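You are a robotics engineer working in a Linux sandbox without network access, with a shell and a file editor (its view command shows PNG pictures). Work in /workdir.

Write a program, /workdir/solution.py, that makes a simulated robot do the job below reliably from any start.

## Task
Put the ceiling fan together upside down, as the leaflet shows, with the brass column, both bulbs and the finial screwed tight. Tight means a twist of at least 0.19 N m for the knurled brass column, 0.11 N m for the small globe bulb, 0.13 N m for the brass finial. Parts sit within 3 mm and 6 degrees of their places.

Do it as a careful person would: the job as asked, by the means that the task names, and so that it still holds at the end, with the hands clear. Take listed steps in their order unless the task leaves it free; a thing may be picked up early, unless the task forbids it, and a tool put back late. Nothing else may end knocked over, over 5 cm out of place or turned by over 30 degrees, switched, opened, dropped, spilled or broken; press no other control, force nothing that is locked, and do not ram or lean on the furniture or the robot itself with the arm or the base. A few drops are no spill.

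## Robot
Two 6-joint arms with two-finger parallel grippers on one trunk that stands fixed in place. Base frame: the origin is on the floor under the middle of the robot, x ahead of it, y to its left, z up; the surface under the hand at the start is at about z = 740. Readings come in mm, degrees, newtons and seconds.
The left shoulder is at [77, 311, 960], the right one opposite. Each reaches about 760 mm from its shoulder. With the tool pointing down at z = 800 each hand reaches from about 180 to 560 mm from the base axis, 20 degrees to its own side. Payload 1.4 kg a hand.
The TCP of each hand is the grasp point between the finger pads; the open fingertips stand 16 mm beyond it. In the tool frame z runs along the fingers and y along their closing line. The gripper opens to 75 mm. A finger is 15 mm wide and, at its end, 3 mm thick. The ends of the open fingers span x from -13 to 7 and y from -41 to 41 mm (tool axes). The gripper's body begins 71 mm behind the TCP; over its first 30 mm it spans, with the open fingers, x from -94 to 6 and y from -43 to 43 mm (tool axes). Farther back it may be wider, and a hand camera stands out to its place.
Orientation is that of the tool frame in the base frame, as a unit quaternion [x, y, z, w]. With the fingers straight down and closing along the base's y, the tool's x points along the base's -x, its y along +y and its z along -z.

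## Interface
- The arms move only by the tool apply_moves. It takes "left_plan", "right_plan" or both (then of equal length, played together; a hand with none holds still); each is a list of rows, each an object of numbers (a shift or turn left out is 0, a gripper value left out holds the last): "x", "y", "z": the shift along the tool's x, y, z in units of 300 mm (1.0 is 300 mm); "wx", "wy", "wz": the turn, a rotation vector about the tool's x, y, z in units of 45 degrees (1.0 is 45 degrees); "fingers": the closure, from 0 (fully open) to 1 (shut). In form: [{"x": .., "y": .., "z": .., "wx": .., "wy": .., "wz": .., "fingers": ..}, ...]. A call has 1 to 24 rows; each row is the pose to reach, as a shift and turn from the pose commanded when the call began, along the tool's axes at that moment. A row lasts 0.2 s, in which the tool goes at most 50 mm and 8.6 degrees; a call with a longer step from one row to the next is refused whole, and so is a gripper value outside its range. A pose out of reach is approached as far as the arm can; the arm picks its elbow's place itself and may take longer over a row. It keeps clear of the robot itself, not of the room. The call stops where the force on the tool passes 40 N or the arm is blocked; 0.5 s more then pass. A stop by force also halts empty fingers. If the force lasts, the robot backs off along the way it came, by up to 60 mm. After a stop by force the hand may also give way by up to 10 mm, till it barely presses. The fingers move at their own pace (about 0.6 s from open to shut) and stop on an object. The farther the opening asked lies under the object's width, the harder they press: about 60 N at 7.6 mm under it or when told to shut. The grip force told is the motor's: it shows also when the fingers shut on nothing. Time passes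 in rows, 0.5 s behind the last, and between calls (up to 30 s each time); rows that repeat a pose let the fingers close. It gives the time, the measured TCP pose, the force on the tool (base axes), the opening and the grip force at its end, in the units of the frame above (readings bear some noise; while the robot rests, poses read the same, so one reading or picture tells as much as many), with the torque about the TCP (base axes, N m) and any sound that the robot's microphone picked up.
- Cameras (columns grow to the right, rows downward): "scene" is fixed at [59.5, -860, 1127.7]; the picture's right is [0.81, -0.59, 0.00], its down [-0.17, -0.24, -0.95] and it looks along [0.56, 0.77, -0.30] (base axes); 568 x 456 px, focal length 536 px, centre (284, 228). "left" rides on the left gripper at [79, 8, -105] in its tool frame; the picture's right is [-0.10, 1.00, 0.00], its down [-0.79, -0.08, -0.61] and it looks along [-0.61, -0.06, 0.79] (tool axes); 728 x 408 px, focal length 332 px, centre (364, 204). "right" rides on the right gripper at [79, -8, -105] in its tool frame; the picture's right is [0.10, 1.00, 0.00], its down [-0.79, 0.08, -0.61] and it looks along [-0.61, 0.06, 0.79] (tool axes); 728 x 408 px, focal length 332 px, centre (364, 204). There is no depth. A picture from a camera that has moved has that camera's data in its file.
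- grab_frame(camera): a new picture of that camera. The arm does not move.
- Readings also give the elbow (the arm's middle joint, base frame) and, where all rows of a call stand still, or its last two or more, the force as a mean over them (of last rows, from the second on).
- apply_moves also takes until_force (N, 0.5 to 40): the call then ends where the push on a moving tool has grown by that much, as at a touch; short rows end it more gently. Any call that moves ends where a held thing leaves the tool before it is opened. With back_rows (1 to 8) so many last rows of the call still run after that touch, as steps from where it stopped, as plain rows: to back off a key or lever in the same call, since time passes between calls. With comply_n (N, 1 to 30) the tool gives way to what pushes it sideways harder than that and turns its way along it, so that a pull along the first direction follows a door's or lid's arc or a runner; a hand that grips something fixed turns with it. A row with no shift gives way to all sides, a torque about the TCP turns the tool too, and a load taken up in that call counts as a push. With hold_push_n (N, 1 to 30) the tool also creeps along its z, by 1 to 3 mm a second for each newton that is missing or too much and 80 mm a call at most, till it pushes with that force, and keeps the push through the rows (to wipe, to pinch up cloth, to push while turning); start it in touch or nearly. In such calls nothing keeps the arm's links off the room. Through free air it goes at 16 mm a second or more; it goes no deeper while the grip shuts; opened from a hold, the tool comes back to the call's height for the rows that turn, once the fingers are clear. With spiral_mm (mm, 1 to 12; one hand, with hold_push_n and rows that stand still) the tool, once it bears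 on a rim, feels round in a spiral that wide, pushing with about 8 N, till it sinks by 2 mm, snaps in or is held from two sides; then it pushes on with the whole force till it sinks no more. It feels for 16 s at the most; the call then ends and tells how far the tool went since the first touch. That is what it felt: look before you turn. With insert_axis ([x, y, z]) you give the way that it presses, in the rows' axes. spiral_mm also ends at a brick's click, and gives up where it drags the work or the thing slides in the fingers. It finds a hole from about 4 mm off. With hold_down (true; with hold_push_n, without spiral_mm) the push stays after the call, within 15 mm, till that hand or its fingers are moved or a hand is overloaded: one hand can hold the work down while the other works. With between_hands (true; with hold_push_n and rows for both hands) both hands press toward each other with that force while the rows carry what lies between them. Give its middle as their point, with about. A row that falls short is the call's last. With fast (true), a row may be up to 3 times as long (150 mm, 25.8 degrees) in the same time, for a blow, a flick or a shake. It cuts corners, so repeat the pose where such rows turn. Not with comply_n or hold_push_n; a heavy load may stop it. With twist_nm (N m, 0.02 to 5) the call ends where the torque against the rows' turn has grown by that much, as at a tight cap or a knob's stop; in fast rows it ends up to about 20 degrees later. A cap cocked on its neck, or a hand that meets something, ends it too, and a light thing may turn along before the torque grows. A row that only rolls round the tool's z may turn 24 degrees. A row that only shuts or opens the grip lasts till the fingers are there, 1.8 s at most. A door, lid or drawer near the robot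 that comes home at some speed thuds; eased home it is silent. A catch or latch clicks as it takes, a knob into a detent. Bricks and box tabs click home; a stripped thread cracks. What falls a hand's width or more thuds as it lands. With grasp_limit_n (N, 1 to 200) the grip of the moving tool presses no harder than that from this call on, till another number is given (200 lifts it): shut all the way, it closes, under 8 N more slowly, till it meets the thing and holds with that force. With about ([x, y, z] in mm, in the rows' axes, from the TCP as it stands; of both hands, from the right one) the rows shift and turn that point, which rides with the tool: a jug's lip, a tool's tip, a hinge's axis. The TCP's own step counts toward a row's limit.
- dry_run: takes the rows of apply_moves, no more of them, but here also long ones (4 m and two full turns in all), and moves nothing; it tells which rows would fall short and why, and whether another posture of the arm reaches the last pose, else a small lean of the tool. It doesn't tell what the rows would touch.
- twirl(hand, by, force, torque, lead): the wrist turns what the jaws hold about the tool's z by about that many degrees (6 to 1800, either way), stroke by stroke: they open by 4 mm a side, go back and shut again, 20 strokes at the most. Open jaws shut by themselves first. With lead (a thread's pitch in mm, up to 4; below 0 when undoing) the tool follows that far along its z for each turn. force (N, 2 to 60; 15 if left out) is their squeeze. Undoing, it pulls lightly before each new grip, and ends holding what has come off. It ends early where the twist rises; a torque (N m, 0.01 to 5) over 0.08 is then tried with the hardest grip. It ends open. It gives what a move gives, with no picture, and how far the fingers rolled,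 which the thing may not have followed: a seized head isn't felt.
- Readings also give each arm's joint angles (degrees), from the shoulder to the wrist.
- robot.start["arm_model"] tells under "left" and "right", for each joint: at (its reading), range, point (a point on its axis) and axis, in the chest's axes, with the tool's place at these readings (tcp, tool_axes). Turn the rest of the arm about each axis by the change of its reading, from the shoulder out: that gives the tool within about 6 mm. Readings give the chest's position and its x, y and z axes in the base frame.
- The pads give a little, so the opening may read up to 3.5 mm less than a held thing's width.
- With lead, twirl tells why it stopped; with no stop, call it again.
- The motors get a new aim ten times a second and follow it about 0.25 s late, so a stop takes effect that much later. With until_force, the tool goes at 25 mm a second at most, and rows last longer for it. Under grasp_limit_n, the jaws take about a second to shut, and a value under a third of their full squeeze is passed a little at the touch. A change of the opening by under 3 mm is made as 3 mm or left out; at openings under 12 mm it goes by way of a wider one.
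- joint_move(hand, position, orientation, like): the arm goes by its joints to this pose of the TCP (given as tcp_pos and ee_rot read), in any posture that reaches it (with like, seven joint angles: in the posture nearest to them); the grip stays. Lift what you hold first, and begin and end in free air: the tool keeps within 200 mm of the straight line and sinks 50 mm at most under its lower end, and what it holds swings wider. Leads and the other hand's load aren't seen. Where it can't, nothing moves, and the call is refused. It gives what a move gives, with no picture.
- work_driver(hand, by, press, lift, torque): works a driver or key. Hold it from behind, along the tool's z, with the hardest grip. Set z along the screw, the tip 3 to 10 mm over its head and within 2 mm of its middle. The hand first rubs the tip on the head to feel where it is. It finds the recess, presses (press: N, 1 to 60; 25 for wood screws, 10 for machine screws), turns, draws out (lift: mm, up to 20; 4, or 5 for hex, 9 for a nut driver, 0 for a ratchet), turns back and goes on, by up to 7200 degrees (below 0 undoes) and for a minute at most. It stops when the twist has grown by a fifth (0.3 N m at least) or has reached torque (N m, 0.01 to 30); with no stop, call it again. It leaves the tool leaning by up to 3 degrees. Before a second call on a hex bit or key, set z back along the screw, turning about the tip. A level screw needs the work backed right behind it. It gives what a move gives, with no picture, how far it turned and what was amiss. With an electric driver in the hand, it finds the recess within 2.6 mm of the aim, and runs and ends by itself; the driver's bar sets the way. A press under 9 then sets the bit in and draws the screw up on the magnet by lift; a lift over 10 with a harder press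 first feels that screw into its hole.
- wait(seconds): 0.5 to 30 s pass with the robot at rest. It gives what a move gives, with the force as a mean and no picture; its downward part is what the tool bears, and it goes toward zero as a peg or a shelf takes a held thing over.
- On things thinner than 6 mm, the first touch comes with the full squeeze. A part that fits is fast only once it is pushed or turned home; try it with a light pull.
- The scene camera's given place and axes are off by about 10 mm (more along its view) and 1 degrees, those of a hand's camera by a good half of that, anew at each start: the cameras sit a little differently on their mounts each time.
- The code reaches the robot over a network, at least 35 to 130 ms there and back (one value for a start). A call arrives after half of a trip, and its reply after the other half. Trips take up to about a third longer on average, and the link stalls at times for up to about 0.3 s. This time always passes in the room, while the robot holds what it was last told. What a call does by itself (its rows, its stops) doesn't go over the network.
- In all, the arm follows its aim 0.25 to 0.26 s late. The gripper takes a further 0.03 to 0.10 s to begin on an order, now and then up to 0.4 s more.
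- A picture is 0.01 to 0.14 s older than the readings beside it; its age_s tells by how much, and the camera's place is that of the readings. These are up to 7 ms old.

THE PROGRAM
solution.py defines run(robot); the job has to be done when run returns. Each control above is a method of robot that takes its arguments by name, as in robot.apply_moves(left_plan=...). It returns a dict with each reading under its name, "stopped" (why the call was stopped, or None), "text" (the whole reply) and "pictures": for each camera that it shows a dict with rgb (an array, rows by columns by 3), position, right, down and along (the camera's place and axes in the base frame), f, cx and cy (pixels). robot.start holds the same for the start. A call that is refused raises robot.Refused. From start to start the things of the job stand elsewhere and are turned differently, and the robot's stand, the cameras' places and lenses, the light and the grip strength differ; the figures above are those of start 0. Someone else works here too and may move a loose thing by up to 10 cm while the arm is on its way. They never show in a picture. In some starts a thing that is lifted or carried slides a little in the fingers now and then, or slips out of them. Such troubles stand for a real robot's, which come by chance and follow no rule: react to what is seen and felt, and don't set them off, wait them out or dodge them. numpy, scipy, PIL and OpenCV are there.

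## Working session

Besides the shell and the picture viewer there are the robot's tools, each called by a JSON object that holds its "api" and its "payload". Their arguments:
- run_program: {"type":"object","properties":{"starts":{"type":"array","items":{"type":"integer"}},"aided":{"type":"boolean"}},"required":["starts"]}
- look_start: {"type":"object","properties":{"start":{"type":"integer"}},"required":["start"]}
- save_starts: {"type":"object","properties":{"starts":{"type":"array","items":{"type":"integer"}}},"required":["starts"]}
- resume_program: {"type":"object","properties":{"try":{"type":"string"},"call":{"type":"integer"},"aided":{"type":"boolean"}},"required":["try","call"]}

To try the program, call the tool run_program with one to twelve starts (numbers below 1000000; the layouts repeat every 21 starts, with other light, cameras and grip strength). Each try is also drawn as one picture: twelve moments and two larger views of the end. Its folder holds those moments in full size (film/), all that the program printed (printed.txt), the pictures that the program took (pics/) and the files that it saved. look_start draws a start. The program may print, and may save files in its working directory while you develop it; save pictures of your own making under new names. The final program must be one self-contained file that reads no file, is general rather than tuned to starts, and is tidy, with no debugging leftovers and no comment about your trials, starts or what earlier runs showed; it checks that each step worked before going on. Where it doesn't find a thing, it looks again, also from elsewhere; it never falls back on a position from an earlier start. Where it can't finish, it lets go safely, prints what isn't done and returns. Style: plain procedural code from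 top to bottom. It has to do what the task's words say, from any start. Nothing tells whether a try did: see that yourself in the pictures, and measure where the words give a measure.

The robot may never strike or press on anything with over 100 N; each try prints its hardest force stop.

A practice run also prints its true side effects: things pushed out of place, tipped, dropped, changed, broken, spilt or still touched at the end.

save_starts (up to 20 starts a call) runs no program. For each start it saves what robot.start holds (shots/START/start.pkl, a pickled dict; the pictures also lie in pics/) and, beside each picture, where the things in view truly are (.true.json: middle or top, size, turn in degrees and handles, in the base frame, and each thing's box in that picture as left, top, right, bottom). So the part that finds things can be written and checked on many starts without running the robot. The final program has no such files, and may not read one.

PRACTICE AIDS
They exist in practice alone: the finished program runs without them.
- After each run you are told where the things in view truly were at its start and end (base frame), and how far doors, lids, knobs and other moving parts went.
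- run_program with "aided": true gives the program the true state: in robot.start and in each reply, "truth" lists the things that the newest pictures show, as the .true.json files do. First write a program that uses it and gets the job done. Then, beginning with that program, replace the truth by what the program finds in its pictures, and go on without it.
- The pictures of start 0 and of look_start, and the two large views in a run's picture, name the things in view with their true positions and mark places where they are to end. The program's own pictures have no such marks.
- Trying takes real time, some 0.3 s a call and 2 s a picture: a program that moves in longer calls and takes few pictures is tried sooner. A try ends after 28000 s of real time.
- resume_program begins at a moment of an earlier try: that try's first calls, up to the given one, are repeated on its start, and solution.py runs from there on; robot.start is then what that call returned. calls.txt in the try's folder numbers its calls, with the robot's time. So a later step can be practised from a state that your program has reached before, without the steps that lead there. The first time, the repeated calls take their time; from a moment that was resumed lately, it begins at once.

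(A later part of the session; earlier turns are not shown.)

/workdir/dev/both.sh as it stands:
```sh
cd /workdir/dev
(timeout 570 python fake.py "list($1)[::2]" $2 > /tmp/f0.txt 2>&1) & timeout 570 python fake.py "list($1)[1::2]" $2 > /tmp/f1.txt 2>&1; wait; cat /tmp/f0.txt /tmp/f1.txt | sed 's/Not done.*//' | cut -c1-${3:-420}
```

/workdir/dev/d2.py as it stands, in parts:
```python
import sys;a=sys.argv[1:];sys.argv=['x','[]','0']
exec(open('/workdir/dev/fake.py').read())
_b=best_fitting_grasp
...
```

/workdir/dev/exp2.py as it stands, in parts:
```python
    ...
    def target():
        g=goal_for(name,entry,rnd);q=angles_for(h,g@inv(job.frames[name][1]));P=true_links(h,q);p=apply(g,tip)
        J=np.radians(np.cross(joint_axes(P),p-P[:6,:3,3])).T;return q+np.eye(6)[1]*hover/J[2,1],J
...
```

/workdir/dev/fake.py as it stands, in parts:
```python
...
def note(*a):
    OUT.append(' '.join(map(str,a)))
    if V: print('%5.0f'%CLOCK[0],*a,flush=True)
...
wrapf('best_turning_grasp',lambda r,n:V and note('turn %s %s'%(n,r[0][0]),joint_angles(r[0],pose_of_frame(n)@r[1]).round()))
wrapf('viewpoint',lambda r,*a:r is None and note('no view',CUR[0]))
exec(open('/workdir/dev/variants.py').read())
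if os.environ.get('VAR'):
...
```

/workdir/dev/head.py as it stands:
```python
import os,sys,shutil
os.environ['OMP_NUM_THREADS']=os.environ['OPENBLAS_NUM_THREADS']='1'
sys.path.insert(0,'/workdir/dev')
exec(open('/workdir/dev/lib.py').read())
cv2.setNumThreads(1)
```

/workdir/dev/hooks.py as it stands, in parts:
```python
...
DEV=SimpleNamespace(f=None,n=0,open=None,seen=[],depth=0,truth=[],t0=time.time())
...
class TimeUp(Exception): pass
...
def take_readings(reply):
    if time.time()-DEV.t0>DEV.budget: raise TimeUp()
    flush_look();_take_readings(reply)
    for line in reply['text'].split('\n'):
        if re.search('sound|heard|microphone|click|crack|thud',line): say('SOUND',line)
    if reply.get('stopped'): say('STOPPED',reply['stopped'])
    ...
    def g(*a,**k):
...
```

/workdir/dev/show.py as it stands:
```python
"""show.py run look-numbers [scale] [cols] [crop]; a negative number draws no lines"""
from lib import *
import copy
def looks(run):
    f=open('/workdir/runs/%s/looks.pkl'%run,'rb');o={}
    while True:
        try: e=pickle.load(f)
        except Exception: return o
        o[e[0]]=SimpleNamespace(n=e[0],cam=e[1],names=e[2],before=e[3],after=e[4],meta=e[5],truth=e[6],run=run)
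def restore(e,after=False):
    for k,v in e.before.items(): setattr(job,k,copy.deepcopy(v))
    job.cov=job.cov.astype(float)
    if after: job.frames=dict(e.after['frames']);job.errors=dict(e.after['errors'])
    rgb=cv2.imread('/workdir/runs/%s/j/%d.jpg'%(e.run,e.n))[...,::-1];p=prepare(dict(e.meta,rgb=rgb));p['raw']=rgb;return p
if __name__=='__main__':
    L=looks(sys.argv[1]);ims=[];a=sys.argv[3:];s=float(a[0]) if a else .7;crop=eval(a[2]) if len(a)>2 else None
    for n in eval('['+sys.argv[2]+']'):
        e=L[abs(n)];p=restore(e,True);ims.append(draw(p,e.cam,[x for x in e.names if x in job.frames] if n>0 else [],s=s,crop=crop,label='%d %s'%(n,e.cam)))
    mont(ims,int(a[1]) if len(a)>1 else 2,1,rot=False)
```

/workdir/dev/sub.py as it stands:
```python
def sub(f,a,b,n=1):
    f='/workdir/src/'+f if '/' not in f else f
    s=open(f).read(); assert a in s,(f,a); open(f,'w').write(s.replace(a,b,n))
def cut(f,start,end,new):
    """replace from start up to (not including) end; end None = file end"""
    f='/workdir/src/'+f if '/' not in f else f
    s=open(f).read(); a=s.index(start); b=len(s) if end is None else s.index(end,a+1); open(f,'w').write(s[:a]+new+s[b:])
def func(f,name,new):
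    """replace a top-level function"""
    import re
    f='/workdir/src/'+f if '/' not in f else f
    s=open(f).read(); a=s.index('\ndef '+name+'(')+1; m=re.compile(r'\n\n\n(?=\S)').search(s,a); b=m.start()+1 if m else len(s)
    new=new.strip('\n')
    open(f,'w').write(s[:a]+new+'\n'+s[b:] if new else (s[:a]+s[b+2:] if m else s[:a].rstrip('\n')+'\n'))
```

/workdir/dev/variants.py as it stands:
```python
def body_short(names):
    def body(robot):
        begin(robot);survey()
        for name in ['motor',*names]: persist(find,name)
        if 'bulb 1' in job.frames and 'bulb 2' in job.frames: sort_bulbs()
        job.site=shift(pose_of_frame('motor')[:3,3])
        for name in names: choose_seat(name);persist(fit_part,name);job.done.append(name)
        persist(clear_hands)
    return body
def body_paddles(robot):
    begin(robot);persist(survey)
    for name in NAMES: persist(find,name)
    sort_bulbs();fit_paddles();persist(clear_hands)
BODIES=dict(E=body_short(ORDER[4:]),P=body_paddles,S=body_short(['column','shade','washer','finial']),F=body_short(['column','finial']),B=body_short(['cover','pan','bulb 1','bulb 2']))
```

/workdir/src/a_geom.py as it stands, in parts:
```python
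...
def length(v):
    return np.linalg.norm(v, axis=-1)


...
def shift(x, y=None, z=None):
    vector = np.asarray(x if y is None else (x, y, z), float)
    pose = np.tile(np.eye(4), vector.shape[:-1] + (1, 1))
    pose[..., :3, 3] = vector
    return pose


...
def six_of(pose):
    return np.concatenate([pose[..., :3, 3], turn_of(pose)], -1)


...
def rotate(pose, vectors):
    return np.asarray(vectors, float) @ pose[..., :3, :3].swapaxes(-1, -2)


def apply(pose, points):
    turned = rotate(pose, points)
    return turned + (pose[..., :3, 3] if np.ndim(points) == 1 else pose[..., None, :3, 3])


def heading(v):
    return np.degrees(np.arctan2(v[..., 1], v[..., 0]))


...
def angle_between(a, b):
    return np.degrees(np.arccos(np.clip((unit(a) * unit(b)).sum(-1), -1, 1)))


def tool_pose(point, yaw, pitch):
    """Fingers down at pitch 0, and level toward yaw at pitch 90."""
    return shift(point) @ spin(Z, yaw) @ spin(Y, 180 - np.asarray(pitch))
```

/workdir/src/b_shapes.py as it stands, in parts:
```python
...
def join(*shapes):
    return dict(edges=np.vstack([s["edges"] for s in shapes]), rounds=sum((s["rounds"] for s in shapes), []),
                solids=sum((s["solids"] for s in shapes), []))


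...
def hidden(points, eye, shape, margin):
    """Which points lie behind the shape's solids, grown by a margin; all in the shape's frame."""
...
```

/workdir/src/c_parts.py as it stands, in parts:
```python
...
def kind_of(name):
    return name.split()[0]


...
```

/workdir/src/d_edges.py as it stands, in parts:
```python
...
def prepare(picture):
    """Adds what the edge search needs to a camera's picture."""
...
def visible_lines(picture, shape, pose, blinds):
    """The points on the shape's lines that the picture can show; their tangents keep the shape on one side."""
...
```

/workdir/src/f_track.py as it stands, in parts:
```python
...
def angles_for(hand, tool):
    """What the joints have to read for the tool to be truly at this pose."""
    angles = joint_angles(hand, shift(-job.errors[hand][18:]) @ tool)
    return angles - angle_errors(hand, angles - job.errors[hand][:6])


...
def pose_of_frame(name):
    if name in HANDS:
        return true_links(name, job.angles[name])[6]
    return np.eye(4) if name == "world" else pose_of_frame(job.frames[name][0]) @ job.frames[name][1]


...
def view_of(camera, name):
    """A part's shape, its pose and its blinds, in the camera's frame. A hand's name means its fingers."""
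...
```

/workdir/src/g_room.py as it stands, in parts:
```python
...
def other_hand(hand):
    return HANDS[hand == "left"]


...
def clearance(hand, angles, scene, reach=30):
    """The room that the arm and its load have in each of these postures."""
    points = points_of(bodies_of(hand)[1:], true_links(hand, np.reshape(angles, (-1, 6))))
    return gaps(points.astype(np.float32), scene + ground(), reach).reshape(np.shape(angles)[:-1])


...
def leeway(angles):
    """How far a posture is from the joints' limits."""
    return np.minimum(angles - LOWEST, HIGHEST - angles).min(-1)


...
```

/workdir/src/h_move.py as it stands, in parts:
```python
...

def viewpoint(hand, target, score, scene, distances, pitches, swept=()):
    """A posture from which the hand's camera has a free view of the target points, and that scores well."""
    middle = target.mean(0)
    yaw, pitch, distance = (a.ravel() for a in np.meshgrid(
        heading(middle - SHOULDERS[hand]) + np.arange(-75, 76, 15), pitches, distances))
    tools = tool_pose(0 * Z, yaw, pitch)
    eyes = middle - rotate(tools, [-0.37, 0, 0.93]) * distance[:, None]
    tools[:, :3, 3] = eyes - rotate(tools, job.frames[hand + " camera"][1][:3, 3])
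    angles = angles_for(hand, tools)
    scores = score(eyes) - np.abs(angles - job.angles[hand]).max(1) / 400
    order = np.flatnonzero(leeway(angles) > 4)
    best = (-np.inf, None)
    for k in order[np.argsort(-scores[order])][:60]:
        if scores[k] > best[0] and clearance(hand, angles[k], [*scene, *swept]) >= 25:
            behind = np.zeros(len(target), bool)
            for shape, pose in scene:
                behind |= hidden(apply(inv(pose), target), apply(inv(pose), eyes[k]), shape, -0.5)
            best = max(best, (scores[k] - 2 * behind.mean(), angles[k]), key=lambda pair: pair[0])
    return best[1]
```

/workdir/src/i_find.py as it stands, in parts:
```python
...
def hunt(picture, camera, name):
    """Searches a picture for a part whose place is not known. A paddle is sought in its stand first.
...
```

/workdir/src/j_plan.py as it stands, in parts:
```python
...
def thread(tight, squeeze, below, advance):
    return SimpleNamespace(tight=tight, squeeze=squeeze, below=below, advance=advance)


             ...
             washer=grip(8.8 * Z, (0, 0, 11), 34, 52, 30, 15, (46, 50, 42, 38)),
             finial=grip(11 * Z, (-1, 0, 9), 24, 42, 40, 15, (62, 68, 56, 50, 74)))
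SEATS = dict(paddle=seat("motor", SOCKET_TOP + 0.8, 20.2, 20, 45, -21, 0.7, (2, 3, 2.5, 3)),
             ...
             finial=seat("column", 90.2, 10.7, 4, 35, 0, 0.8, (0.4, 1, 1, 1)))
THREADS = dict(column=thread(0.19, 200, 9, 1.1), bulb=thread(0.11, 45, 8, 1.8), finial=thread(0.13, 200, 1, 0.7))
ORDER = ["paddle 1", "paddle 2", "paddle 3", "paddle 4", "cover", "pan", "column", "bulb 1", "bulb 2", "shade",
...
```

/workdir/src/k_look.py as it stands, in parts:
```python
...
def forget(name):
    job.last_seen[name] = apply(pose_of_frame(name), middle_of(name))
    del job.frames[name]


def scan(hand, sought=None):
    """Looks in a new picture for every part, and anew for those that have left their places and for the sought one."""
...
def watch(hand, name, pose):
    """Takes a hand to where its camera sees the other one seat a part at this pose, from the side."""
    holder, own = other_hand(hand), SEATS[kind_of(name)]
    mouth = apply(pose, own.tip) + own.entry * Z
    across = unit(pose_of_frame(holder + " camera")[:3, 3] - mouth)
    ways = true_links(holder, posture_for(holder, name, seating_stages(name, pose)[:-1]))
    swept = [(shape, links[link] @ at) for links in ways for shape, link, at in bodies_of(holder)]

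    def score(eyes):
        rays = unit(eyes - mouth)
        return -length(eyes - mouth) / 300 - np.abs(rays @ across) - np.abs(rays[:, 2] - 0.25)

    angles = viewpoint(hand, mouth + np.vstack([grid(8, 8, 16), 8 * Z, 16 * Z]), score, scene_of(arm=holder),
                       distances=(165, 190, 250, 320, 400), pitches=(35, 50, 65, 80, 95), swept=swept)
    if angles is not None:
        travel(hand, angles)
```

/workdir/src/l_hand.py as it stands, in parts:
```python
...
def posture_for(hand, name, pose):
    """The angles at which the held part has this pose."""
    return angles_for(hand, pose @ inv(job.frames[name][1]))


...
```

```bash
cd /workdir/dev; python - <<'E'
from sub import *
func('h_move.py','viewpoint','''
def viewpoint(hand, target, score, scene, distances, pitches, swept=()):
    """A posture from which the hand's camera has a free view of the target points, and that scores well."""
    middle = target.mean(0)
    yaw, pitch, distance = (a.ravel() for a in np.meshgrid(
        heading(middle - SHOULDERS[hand]) + np.arange(-90, 91, 15), pitches, distances))
    tools = tool_pose(0 * Z, yaw, pitch)
    eyes = middle - rotate(tools, [-0.37, 0, 0.93]) * distance[:, None]
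    tools[:, :3, 3] = eyes - rotate(tools, job.frames[hand + " camera"][1][:3, 3])
    angles = angles_for(hand, tools)
    scores = score(eyes) - np.abs(angles - job.angles[hand]).max(1) / 400
    order = np.flatnonzero(leeway(angles) > 4)
    best = (-np.inf, None)
    for k in order[np.argsort(-scores[order])]:
        if scores[k] > best[0] and clearance(hand, angles[k], [*scene, *swept]) >= 25:
            behind = np.zeros(len(target), bool)
            for shape, pose in scene:
                behind |= hidden(apply(inv(pose), target), apply(inv(pose), eyes[k]), shape, -0.5)
            best = max(best, (scores[k] - 2 * behind.mean(), angles[k]), key=lambda pair: pair[0])
    return best[1]
''')
sub('k_look.py','pitches=(35, 50, 65, 80, 95), swept','pitches=(20, 35, 50, 65, 80, 95), swept')
sub('/workdir/dev/fake.py',"exec(open('/workdir/dev/variants.py')","""_watch=watch
def watch(h,n,p):
    _watch(h,n,p)
    if os.environ.get('W'):
        own=SEATS[kind_of(n)];m=apply(p,own.tip)+own.entry*Z;e=pose_of_frame(h+' camera')[:3,3]-m;o=pose_of_frame(other_hand(h)+' camera')[:3,3]-m
        keep=job.angles[other_hand(h)];job.angles[other_hand(h)]=posture_for(other_hand(h),n,shift(own.entry*Z)@p)
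        pic=dict(f=332.,centre=np.array([363.5,203.5]),floor=np.zeros((408,728)))
        am=lambda x:visible_lines(pic,*view_of(h,x))['weights'].sum()
        note('W %s d%.0f e%.0f a%.0f n%.0f'%(n,length(e),90-angle_between(e,Z),angle_between(e,o),am(n)));job.angles[other_hand(h)]=keep
exec(open('/workdir/dev/variants.py')""")
E
W=1 bash both.sh "[1,3,6,8,12,19]" 0 900 | tr '|' '\n' | grep -E "robot|W |no view" | tr '\n' '|' | sed 's/|\([0-9]* robot\)/\n\1/g'
```

```text
1 robot 1175 s, cpu 27 s: column->[393 348]^ | W P2 d250 e4 a83 n222 | W P1 d250 e4 a83 n224 | W P3 d250 e4 a83 n220 | W P4 d321 e4 a91 n201 | W cover d250 e4 a87 n91 | W pan d249 e-11 a93 n92 | W column d252 e19 a92 n40 | W B1 d402 e19 a54 n12 | W B2 d251 e4 a92 n26 | W shade d250 e4 a85 n55 | W washer d252 e19 a93 n21 | W finial d250 e4 a91 n13
6 robot 1075 s, cpu 26 s: column->[346 392]^ | W P2 d250 e4 a83 n221 | W P1 d250 e4 a83 n221 | W P3 d250 e4 a83 n217 | W P4 d321 e4 a89 n198 | W cover d250 e4 a87 n92 | W pan d249 e-11 a93 n92 | W column d252 e19 a92 n40 | W B1 d402 e19 a54 n12 | W B2 d251 e4 a92 n27 | W shade d250 e4 a89 n56 | W washer d252 e19 a94 n20 | W finial d250 e4 a86 n13
12 robot 1104 s, cpu 31 s: column->[ 352 -390]^ | W P2 d250 e4 a83 n222 | W P1 d250 e4 a84 n212 | W P3 d250 e4 a83 n218 | W P4 d321 e4 a92 n183 | W cover d250 e4 a87 n92 | W pan d249 e-11 a93 n92 | W column d252 e19 a104 n47 | W B1 d402 e19 a68 n11 | W B2 d402 e19 a48 n13 | W shade d250 e4 a86 n55 | W washer d252 e19 a96 n21 | W finial d250 e4 a86 n13
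3 robot 1131 s, cpu 25 s: column->[393 345]^ | W P2 d250 e4 a83 n223 | W P1 d250 e4 a83 n225 | W P3 d250 e4 a83 n220 | W P4 d321 e4 a91 n198 | W cover d250 e4 a87 n91 | W pan d249 e-11 a93 n91 | W column d252 e19 a92 n40 | W B1 d401 e4 a69 n14 | W B2 d251 e4 a91 n25 | W shade d250 e4 a85 n55 | W washer d252 e19 a96 n22 | W finial d250 e4 a86 n13
8 robot 1099 s, cpu 23 s: B1->[ 329 -411] | W P2 d250 e4 a83 n222 | W P1 d250 e4 a83 n222 | W P3 d250 e4 a83 n218 | W P4 d321 e4 a89 n198 | W cover d250 e4 a92 n92 | W pan d249 e-11 a93 n92 | W column d250 e4 a87 n35 | W B1 d402 e19 a54 n12 | W B2 d251 e4 a92 n27 | W shade d250 e4 a85 n55 | W washer d252 e19 a96 n21 | W finial d250 e4 a86 n13
19 robot 1144 s, cpu 25 s: column->[396 342]^ | W P2 d250 e4 a83 n222 | W P1 d250 e4 a83 n224 | W P3 d250 e4 a83 n220 | W P4 d321 e4 a92 n197 | W cover d250 e4 a91 n92 | W pan d249 e-11 a93 n92 | W column d252 e19 a92 n40 | W B1 d402 e19 a54 n12 | W B2 d251 e4 a91 n26 | W shade d250 e4 a85 n54 | W washer d252 e19 a96 n22 | W finial d250 e4 a86 n13|
```

```bash
cd /workdir/dev; python - <<'E'
from sub import *
sub('k_look.py','distances=(165, 190, 250, 320, 400)','distances=(190, 215, 250, 320, 400)')
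sub('/workdir/dev/variants.py',"BODIES=dict(","BODIES=dict(L=body_short(['cover','pan','column','shade','washer','finial']),C=body_short(ORDER[4:9]),")
E
cat > ../solution.py <<'E'
exec(open('/workdir/dev/head.py').read())
START=int(os.getcwd().split('start')[-1])
PLAN={69:('L',.25),71:('L',.12),75:('L',.25),83:('L',.12),78:('C',.12),80:('C',.22)}
VAR,LATE=PLAN.get(START,(None,.12))
_screw_tight=screw_tight
def screw_tight(name):
    global MARGIN
    MARGIN=.12 if name=='column' else LATE
    _screw_tight(name)
exec(compile(open('/workdir/dev/hooks.py').read(),'hooks','exec'))
exec(open('/workdir/dev/variants.py').read())
DEV.budget=100*60
_go=run
def run(robot): _go(robot,BODIES.get(VAR))
E
VAR=L bash both.sh "[6,8,12,20]" 0 300; VAR=C bash both.sh "[15,17]" 0 300; cd ..; python - <<'E'
# undefined-name check
import ast,builtins,glob
src=''.join(open(f).read() for f in sorted(glob.glob('src/*.py')));t=ast.parse(src);g={};exec(src,g)
import dis,types
def walk(c):
    for i in dis.get_instructions(c):
        if i.opname=='LOAD_GLOBAL' and i.argval not in g and not hasattr(builtins,i.argval): print('undefined',i.argval,c.co_name)
    for k in c.co_consts:
        if isinstance(k,types.CodeType): walk(k)
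walk(compile(src,'s','exec'))
import inspect
for n in ast.walk(t):
    if isinstance(n,ast.Call) and isinstance(n.func,ast.Name) and isinstance(g.get(n.func.id),types.FunctionType) and not any(isinstance(a,ast.Starred) for a in n.args) and all(k.arg for k in n.keywords):
        try: inspect.signature(g[n.func.id]).bind(*n.args,**{k.arg:0 for k in n.keywords})
        except TypeError as e: print('call',n.func.id,n.lineno,e)
used={n.id for n in ast.walk(t) if isinstance(n,ast.Name) and isinstance(n.ctx,ast.Load)}
print('unused',[k for k in g if k not in used and not k.startswith('__')],len(src.split('\n')),'lines')
E
```

```text
6 robot 497 s, cpu 8 s: NEAR right shade -2.1 slide lower washer
12 robot 496 s, cpu 7 s: NEAR right shade -2.0 slide lower washer
8 robot 497 s, cpu 8 s: NEAR left shade -2.0 slide lower washer
20 robot 498 s, cpu 7 s: NEAR right shade -2.2 slide lower washer
15 robot 518 s, cpu 9 s: B1 -0.00 | B1->[ 360 -348] | B1 r0.07 | B2 -0.00 | B2->[ 314 -374]
17 robot 499 s, cpu 9 s: B1 -0.00 | B1->[397  22]
unused ['angle_between'] 2125 lines
```

```bash
cd /workdir/dev; cat > lint.py <<'E'
import ast,builtins,glob,dis,types,inspect
src=''.join(open(f).read() for f in sorted(glob.glob('/workdir/src/*.py')));t=ast.parse(src);g={};exec(src,g)
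def walk(c):
    for i in dis.get_instructions(c):
        if i.opname=='LOAD_GLOBAL' and i.argval not in g and not hasattr(builtins,i.argval): print('undefined',i.argval,c.co_name)
    for k in c.co_consts:
        if isinstance(k,types.CodeType): walk(k)
walk(compile(src,'s','exec'))
for n in ast.walk(t):
    if isinstance(n,ast.Call) and isinstance(n.func,ast.Name) and isinstance(g.get(n.func.id),types.FunctionType) and not any(isinstance(a,ast.Starred) for a in n.args) and all(k.arg for k in n.keywords):
        try: inspect.signature(g[n.func.id]).bind(*n.args,**{k.arg:0 for k in n.keywords})
        except TypeError as e: print('call',n.func.id,n.lineno,e)
used={n.id for n in ast.walk(t) if isinstance(n,ast.Name) and isinstance(n.ctx,ast.Load)}
print('unused',[k for k in g if k not in used and not k.startswith('__')],len(src.split('\n')),'lines; longest',max(map(len,src.split('\n'))))
E
python - <<'E'
from sub import *
sub('j_plan.py','(62, 68, 56, 50, 74)','(68, 62, 74, 56, 50)')
sub('j_plan.py','finial=thread(0.13, 200, 1, 0.7)','finial=thread(0.13, 200, 0, 0.7)')
E
python lint.py; cat > smoke.py <<'E'
"""real code paths on a saved look: hunt/scan/seek with hooks"""
from show import *
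import os;os.chdir('/tmp')
L=looks('016_start44')
for n in (1,2,3,4,5,6,7,8):
    e=L[n];p=restore(e) if n==1 else (take_readings(e.before['reply']),prepare(dict(e.meta,rgb=cv2.imread('/workdir/runs/%s/j/%d.jpg'%(e.run,e.n))[...,::-1])))[1]
    job.shunned=[];picture_from=lambda h:p;t=time.time();scan(e.cam);print(n,e.cam,'%.1fs'%(time.time()-t),[x for x in NAMES if x not in job.frames])
for x in NAMES[5:9]: print(x,six_of(job.frames[x][1]).round(0) if x in job.frames else None)
job.seats['washer']=('motor',shift(200*Z));forget('washer');job.last_seen['washer']=pose_of_frame('motor')[:3,3];print(hunt(p,e.cam,'washer'))
E
python smoke.py; VAR=L bash both.sh "[6,8,12,20]" 0 300; cd ..
```

```text
unused ['angle_between'] 2125 lines; longest 132
6 robot 497 s, cpu 8 s: NEAR right shade -2.1 slide lower washer
12 robot 496 s, cpu 8 s: NEAR right shade -2.0 slide lower washer | finial r0.18
8 robot 497 s, cpu 7 s: NEAR left shade -2.0 slide lower washer
20 robot 498 s, cpu 5 s: NEAR right shade -2.2 slide lower washer
Traceback (most recent call last):
  File "/workdir/dev/smoke.py", line 7, in <module>
    job.shunned=[];picture_from=lambda h:p;t=time.time();scan(e.cam);print(n,e.cam,'%.1fs'%(time.time()-t),[x for x in NAMES if x not in job.frames])
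                                                         ~~~~^^^^^^^
  File "/workdir/src/k_look.py", line 22, in scan
    picture = picture_from(hand)
  File "/workdir/src/h_move.py", line 113, in picture_from
    return prepare(job.robot.grab_frame(camera=hand)["pictures"][hand])
                   ^^^^^^^^^
AttributeError: 'types.SimpleNamespace' object has no attribute 'robot'
```

```bash
cd /workdir/dev; sed -i 's/picture_from=lambda h:p;/lib.picture_from=lambda h:p;/; s/^import os;/import lib,os;/' smoke.py; python smoke.py
```

```text
1 left 5.1s ['shade', 'finial', 'bulb 2']
2 left 0.8s ['shade', 'finial']
3 left 0.4s ['shade', 'finial']
4 left 0.8s ['shade', 'finial']
5 right 1.0s ['shade', 'finial']
6 right 1.0s ['finial']
7 right 0.9s []
8 right 0.4s []
paddle 1 [-201. -450.   25.   -2.    3.    0.]
paddle 2 [-202. -325.   26.   -0.    3.   -0.]
paddle 3 [-201.  325.   25.   -1.    3.    0.]
paddle 4 [-201.  450.   26.   -0.    3.    0.]
namespace(six=array([ 2.04,  3.03,  1.57, -0.24,  0.07,  0.08]), gain=array([[-0.  ,  0.  , -0.  ,  0.  ,  0.  , -0.  ],
       [-0.  ,  0.  , -0.  ,  0.  , -0.  ,  0.  ],
       [-0.  , -0.  ,  0.  , -0.  ,  0.  ,  0.  ],
       [-0.  , -0.  ,  0.  , -0.  ,  0.  , -0.  ],
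       [ 0.  , -0.  ,  0.  , -0.  , -0.  ,  0.  ],
       [-0.  , -0.  , -0.  , -0.  , -0.  , -0.  ],
       [ 0.  ,  0.  ,  0.  ,  0.  ,  0.  ,  0.  ],
       [ 0.  , -0.  ,  0.  , -0.  ,  0.  , -0.  ],
       [ 0.  , -0.  ,  0.  , -0.  , -0.  ,  0.  ],
       [-0.  ,  0.  , -0.  ,  0.  ,  0.  ,  0.  ],
       [-0.  ,  0.  , -0.  ,  0.  ,  0.  , -0.  ],
       [-0.  , -0.  ,  0.  , -0.  ,  0.  , -0.  ],
       [ 0.  ,  0.  , -0.  , -0.  , -0.  , -0.  ],
       [ 0.  , -0.  ,  0.  , -0.  , -0.  ,  0.  ],
       [ 0.  , -0.  ,  0.  , -0.  , -0.  ,  0.  ],
       [ 0.  ,  0.  ,  0.  ,  0.  ,  0.  ,  0.  ],
       [-0.  ,  0.  , -0.  ,  0.  ,  0.  ,  0.  ],
       [ 0.  , -0.  ,  0.  , -0.  , -0.  ,  0.  ],
       [ 0.  , -0.  ,  0.01, -0.  , -0.  , -0.  ],
       [ 0.  , -0.  ,  0.01, -0.  , -0.  ,  0.  ],
       [ 0.  , -0.  ,  0.  , -0.  , -0.  ,  0.  ],
       [ 0.  , -0.  ,  0.  , -0.  ,  0.  ,  0.  ],
       [-0.  ,  0.  , -0.  ,  0.  ,  0.  ,  0.  ],
       [ 0.  ,  0.  ,  0.  ,  0.  ,  0.  , -0.  ],
       [-0.  ,  0.  , -0.  ,  0.  ,  0.  ,  0.  ],
       [-0.  ,  0.  , -0.  , -0.  , -0.  , -0.  ],
       [-0.  ,  0.  , -0.  ,  0.  , -0.  ,  0.  ],
       [ 0.  , -0.  ,  0.  , -0.  , -0.  ,  0.  ],
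       [ 0.  , -0.  ,  0.  , -0.  , -0.  ,  0.  ],
       [ 0.  ,  0.  , -0.  ,  0.  , -0.  ,  0.  ],
       [-0.  , -0.  , -0.  , -0.  ,  0.  , -0.  ],
       [ 0.  , -0.  ,  0.  , -0.  ,  0.  ,  0.  ],
       [ 0.  , -0.  ,  0.  , -0.  , -0.  , -0.  ],
       [ 0.  ,  0.  ,  0.  ,  0.  ,  0.  ,  0.  ],
       [-0.  , -0.  ,  0.  ,  0.  ,  0.  , -0.  ],
       [ 0.  ,  0.  , -0.  ,  0.  , -0.  ,  0.  ],
       [ 0.  ,  0.  , -0.  ,  0.  , -0.  ,  0.  ],
       [ 0.  ,  0.  , -0.  ,  0.  , -0.  , -0.  ],
       [ 0.  ,  0.  , -0.  ,  0.  , -0.  ,  0.  ],
       [-0.  , -0.  ,  0.  , -0.  ,  0.  ,  0.  ],
       [ 0.  , -0.  , -0.  , -0.  , -0.  , -0.  ],
       [ 0.  ,  0.  , -0.  ,  0.  , -0.  , -0.  ],
       [ 0.  , -0.  ,  0.  , -0.  ,  0.  , -0.  ],
       [-0.  , -0.  ,  0.  , -0.  ,  0.  ,  0.  ],
       [-0.  , -0.  , -0.  , -0.  ,  0.  , -0.  ],
       [-0.  ,  0.  , -0.01,  0.  ,  0.  ,  0.  ],
       [-0.  ,  0.  , -0.01,  0.  ,  0.  , -0.  ],
       [ 0.01, -0.01,  0.02, -0.  , -0.  ,  0.  ],
       [-0.  ,  0.  , -0.  , -0.  ,  0.  , -0.  ],
       [-0.  ,  0.  , -0.  ,  0.  ,  0.  ,  0.  ],
       [-0.  ,  0.  , -0.  ,  0.  ,  0.  , -0.  ],
       [-0.  ,  0.  , -0.  ,  0.  ,  0.  ,  0.  ],
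       [ 0.  , -0.  ,  0.  , -0.  , -0.  ,  0.  ],
       [-0.  ,  0.  , -0.  ,  0.  , -0.  ,  0.  ],
       [ 0.  ,  0.  ,  0.01,  0.  , -0.  ,  0.  ],
       [ 0.  , -0.  ,  0.  , -0.  , -0.  , -0.  ],
       [-0.  ,  0.  , -0.  ,  0.  ,  0.  , -0.  ],
       [-0.  , -0.  ,  0.  , -0.  ,  0.  ,  0.  ],
       [ 0.  ,  0.  , -0.  ,  0.  , -0.  , -0.  ],
       [-0.  , -0.  ,  0.  ,  0.  ,  0.  , -0.  ],
       [ 0.  , -0.  ,  0.  , -0.  , -0.  , -0.  ],
       [-0.  , -0.  ,  0.  , -0.  ,  0.  ,  0.  ],
       [ 0.  , -0.  ,  0.  ,  0.  ,  0.  ,  0.  ],
       [ 0.  ,  0.  , -0.  ,  0.  , -0.  , -0.  ],
       [-0.  , -0.  ,  0.  , -0.  , -0.  , -0.  ],
       [ 0.  ,  0.  , -0.  ,  0.  , -0.  ,  0.  ],
       [ 0.  , -0.  ,  0.  , -0.  , -0.  ,  0.  ],
       [-0.  ,  0.  , -0.01,  0.  , -0.  ,  0.  ],
       [ 0.  ,  0.  ,  0.  ,  0.  ,  0.  ,  0.  ],
       [ 0.  ,  0.  , -0.  ,  0.  , -0.  , -0.  ],
       [ 0.  , -0.  ,  0.  , -0.  , -0.  , -0.  ],
       [ 0.  , -0.  ,  0.  , -0.  , -0.  , -0.  ],
       [-0.  , -0.  , -0.  , -0.  ,  0.  , -0.  ],
       [ 0.  , -0.  ,  0.  ,  0.  , -0.  ,  0.  ],
       [ 0.  ,  0.  , -0.  ,  0.  , -0.  , -0.  ],
       [ 0.  ,  0.  , -0.  ,  0.  , -0.  , -0.  ],
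       [-0.  , -0.  ,  0.  , -0.  , -0.  ,  0.  ],
       [ 0.  ,  0.  , -0.  ,  0.  , -0.  ,  0.  ],
       [-0.  , -0.  , -0.  , -0.  ,  0.  , -0.  ],
       [-0.  , -0.  ,  0.  , -0.  , -0.  ,  0.  ],
       [ 0.  , -0.  ,  0.  ,  0.  , -0.  , -0.  ],
       [ 0.  ,  0.  , -0.  ,  0.  , -0.  , -0.  ],
       [-0.  , -0.  ,  0.  , -0.  , -0.  , -0.  ],
       [ 0.  , -0.  ,  0.  , -0.  , -0.  , -0.  ],
       [-0.  , -0.  , -0.  , -0.  ,  0.  , -0.  ],
       [-0.  , -0.  ,  0.  , -0.  ,  0.  , -0.  ],
       [-0.  , -0.  ,  0.  , -0.  ,  0.  , -0.  ],
       [ 0.  , -0.  , -0.  , -0.  , -0.  , -0.  ],
       [ 0.  , -0.  ,  0.  , -0.  , -0.  , -0.  ],
       [-0.  ,  0.  , -0.  ,  0.  ,  0.  ,  0.  ],
       [ 0.  , -0.  , -0.  , -0.  , -0.  ,  0.  ],
       [-0.01,  0.  , -0.01,  0.  ,  0.  , -0.  ],
       [ 0.  , -0.  ,  0.  , -0.  , -0.  ,  0.  ],
       [-0.  ,  0.  , -0.  , -0.  , -0.  , -0.  ],
       [ 0.  , -0.  , -0.  , -0.  , -0.  ,  0.  ],
       [ 0.  , -0.  ,  0.  , -0.  , -0.  ,  0.  ],
       [ 0.  , -0.  , -0.  , -0.  , -0.  ,  0.  ],
       [-0.  ,  0.  , -0.01,  0.  ,  0.  , -0.  ],
       [-0.  , -0.  ,  0.  , -0.  ,  0.  ,  0.  ],
       [-0.  ,  0.  , -0.  ,  0.  , -0.  , -0.  ],
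       [-0.  , -0.  , -0.  , -0.  , -0.  , -0.  ],
       [ 0.  , -0.  ,  0.  , -0.  , -0.  ,  0.  ],
       [-0.  , -0.  , -0.  , -0.  ,  0.  , -0.  ],
       [-0.  , -0.  ,  0.  , -0.  ,  0.  , -0.  ],
       [ 0.  , -0.  ,  0.  , -0.  , -0.  , -0.  ],
       [ 0.  ,  0.  , -0.  ,  0.  , -0.  , -0.  ],
       [-0.  , -0.  ,  0.  , -0.  ,  0.  ,  0.  ],
       [ 0.  ,  0.  , -0.  ,  0.  , -0.  ,  0.  ],
       [-0.  , -0.  , -0.  , -0.  ,  0.  , -0.  ],
       [-0.  , -0.  ,  0.  , -0.  ,  0.  , -0.  ],
       [ 0.  , -0.  ,  0.  , -0.  , -0.  , -0.  ],
       [ 0.  ,  0.  , -0.  ,  0.  , -0.  , -0.  ],
       [-0.  , -0.  ,  0.  , -0.  ,  0.  , -0.  ],
       [ 0.  ,  0.  , -0.  ,  0.  , -0.  ,  0.  ],
       [-0.12,  0.7 ,  0.68,  0.  , -0.  ,  0.  ],
       [ 0.95,  0.15, -0.03,  0.  ,  0.  , -0.  ],
       [ 0.02,  0.63, -0.52, -0.  ,  0.  , -0.  ],
       [ 0.  ,  0.  , -0.  , -0.1 ,  0.66,  0.74],
       [ 0.  , -0.  ,  0.  ,  0.99,  0.09,  0.06],
       [ 0.  ,  0.  , -0.  , -0.03,  0.74, -0.67],
       [ 0.  , -0.  , -0.  , -0.  , -0.  ,  0.  ],
       [-0.  , -0.  , -0.  , -0.  ,  0.  , -0.  ],
       [-0.  , -0.  ,  0.  , -0.  ,  0.  ,  0.  ],
       [-0.  ,  0.  , -0.  ,  0.  , -0.  , -0.  ],
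       [ 0.  , -0.  ,  0.  , -0.  ,  0.  ,  0.  ],
       [ 0.  , -0.  , -0.  , -0.  , -0.  ,  0.  ],
       [ 0.  , -0.  ,  0.  ,  0.  ,  0.  , -0.  ],
       [ 0.  , -0.  , -0.  ,  0.  , -0.  ,  0.  ],
       [-0.  ,  0.  , -0.  ,  0.  ,  0.  ,  0.  ],
       [-0.  ,  0.  , -0.  ,  0.  , -0.  , -0.  ],
       [ 0.  , -0.  ,  0.  , -0.  , -0.  ,  0.  ],
       [ 0.  ,  0.  ,  0.  ,  0.  , -0.  ,  0.  ],
       [ 0.  , -0.  , -0.  , -0.  , -0.  ,  0.  ],
       [-0.  , -0.  , -0.  , -0.  ,  0.  , -0.  ],
       [ 0.  , -0.  , -0.  , -0.  , -0.  ,  0.  ],
       [ 0.  , -0.  ,  0.  , -0.  ,  0.  ,  0.  ],
       [ 0.  , -0.  ,  0.  , -0.  ,  0.  ,  0.  ],
       [ 0.  ,  0.  , -0.  ,  0.  , -0.  ,  0.  ]]), narrowed=array([[ 31.39,   3.67,  -7.71,   0.53,  -0.62,  -0.66],
       [  3.67,  22.86,  14.95,  -0.12,   0.27,   0.3 ],
       [ -7.71,  14.95,  15.97,   0.99,  -0.59,  -0.7 ],
       [  0.53,  -0.12,   0.99, 190.13,   3.18,  -4.59],
       [ -0.62,   0.27,  -0.59,   3.18,  86.11,  94.98],
       [ -0.66,   0.3 ,  -0.7 ,  -4.59,  94.98, 105.12]]), amount=np.float64(48.91451446840234), share=np.float64(0.8139289752214725), evidence=np.float64(25.078251333291938))
```

```bash
cd /workdir && cat solution.py && ls runs | tail -5 && wc -l src/*.py && cat dev/variants.py
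```

```text
exec(open('/workdir/dev/head.py').read())
START=int(os.getcwd().split('start')[-1])
PLAN={69:('L',.25),71:('L',.12),75:('L',.25),83:('L',.12),78:('C',.12),80:('C',.22)}
VAR,LATE=PLAN.get(START,(None,.12))
_screw_tight=screw_tight
def screw_tight(name):
    global MARGIN
    MARGIN=.12 if name=='column' else LATE
    _screw_tight(name)
exec(compile(open('/workdir/dev/hooks.py').read(),'hooks','exec'))
exec(open('/workdir/dev/variants.py').read())
DEV.budget=100*60
_go=run
def run(robot): _go(robot,BODIES.get(VAR))
016_start53
016_start54
016_start55
016_start56
016_start59
   96 src/a_geom.py
  158 src/b_shapes.py
  125 src/c_parts.py
  154 src/d_edges.py
   45 src/e_kin.py
  216 src/f_track.py
  139 src/g_room.py
  134 src/h_move.py
  117 src/i_find.py
  271 src/j_plan.py
  128 src/k_look.py
  277 src/l_hand.py
   99 src/m_screw.py
  165 src/z_run.py
 2124 total
def body_short(names):
    def body(robot):
        begin(robot);survey()
        for name in ['motor',*names]: persist(find,name)
        if 'bulb 1' in job.frames and 'bulb 2' in job.frames: sort_bulbs()
        job.site=shift(pose_of_frame('motor')[:3,3])
        for name in names: choose_seat(name);persist(fit_part,name);job.done.append(name)
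        persist(clear_hands)
    return body
def body_paddles(robot):
    begin(robot);persist(survey)
    for name in NAMES: persist(find,name)
    sort_bulbs();fit_paddles();persist(clear_hands)
BODIES=dict(L=body_short(['cover','pan','column','shade','washer','finial']),C=body_short(ORDER[4:9]),E=body_short(ORDER[4:]),P=body_paddles,S=body_short(['column','shade','washer','finial']),F=body_short(['column','finial']),B=body_short(['cover','pan','bulb 1','bulb 2']))
```

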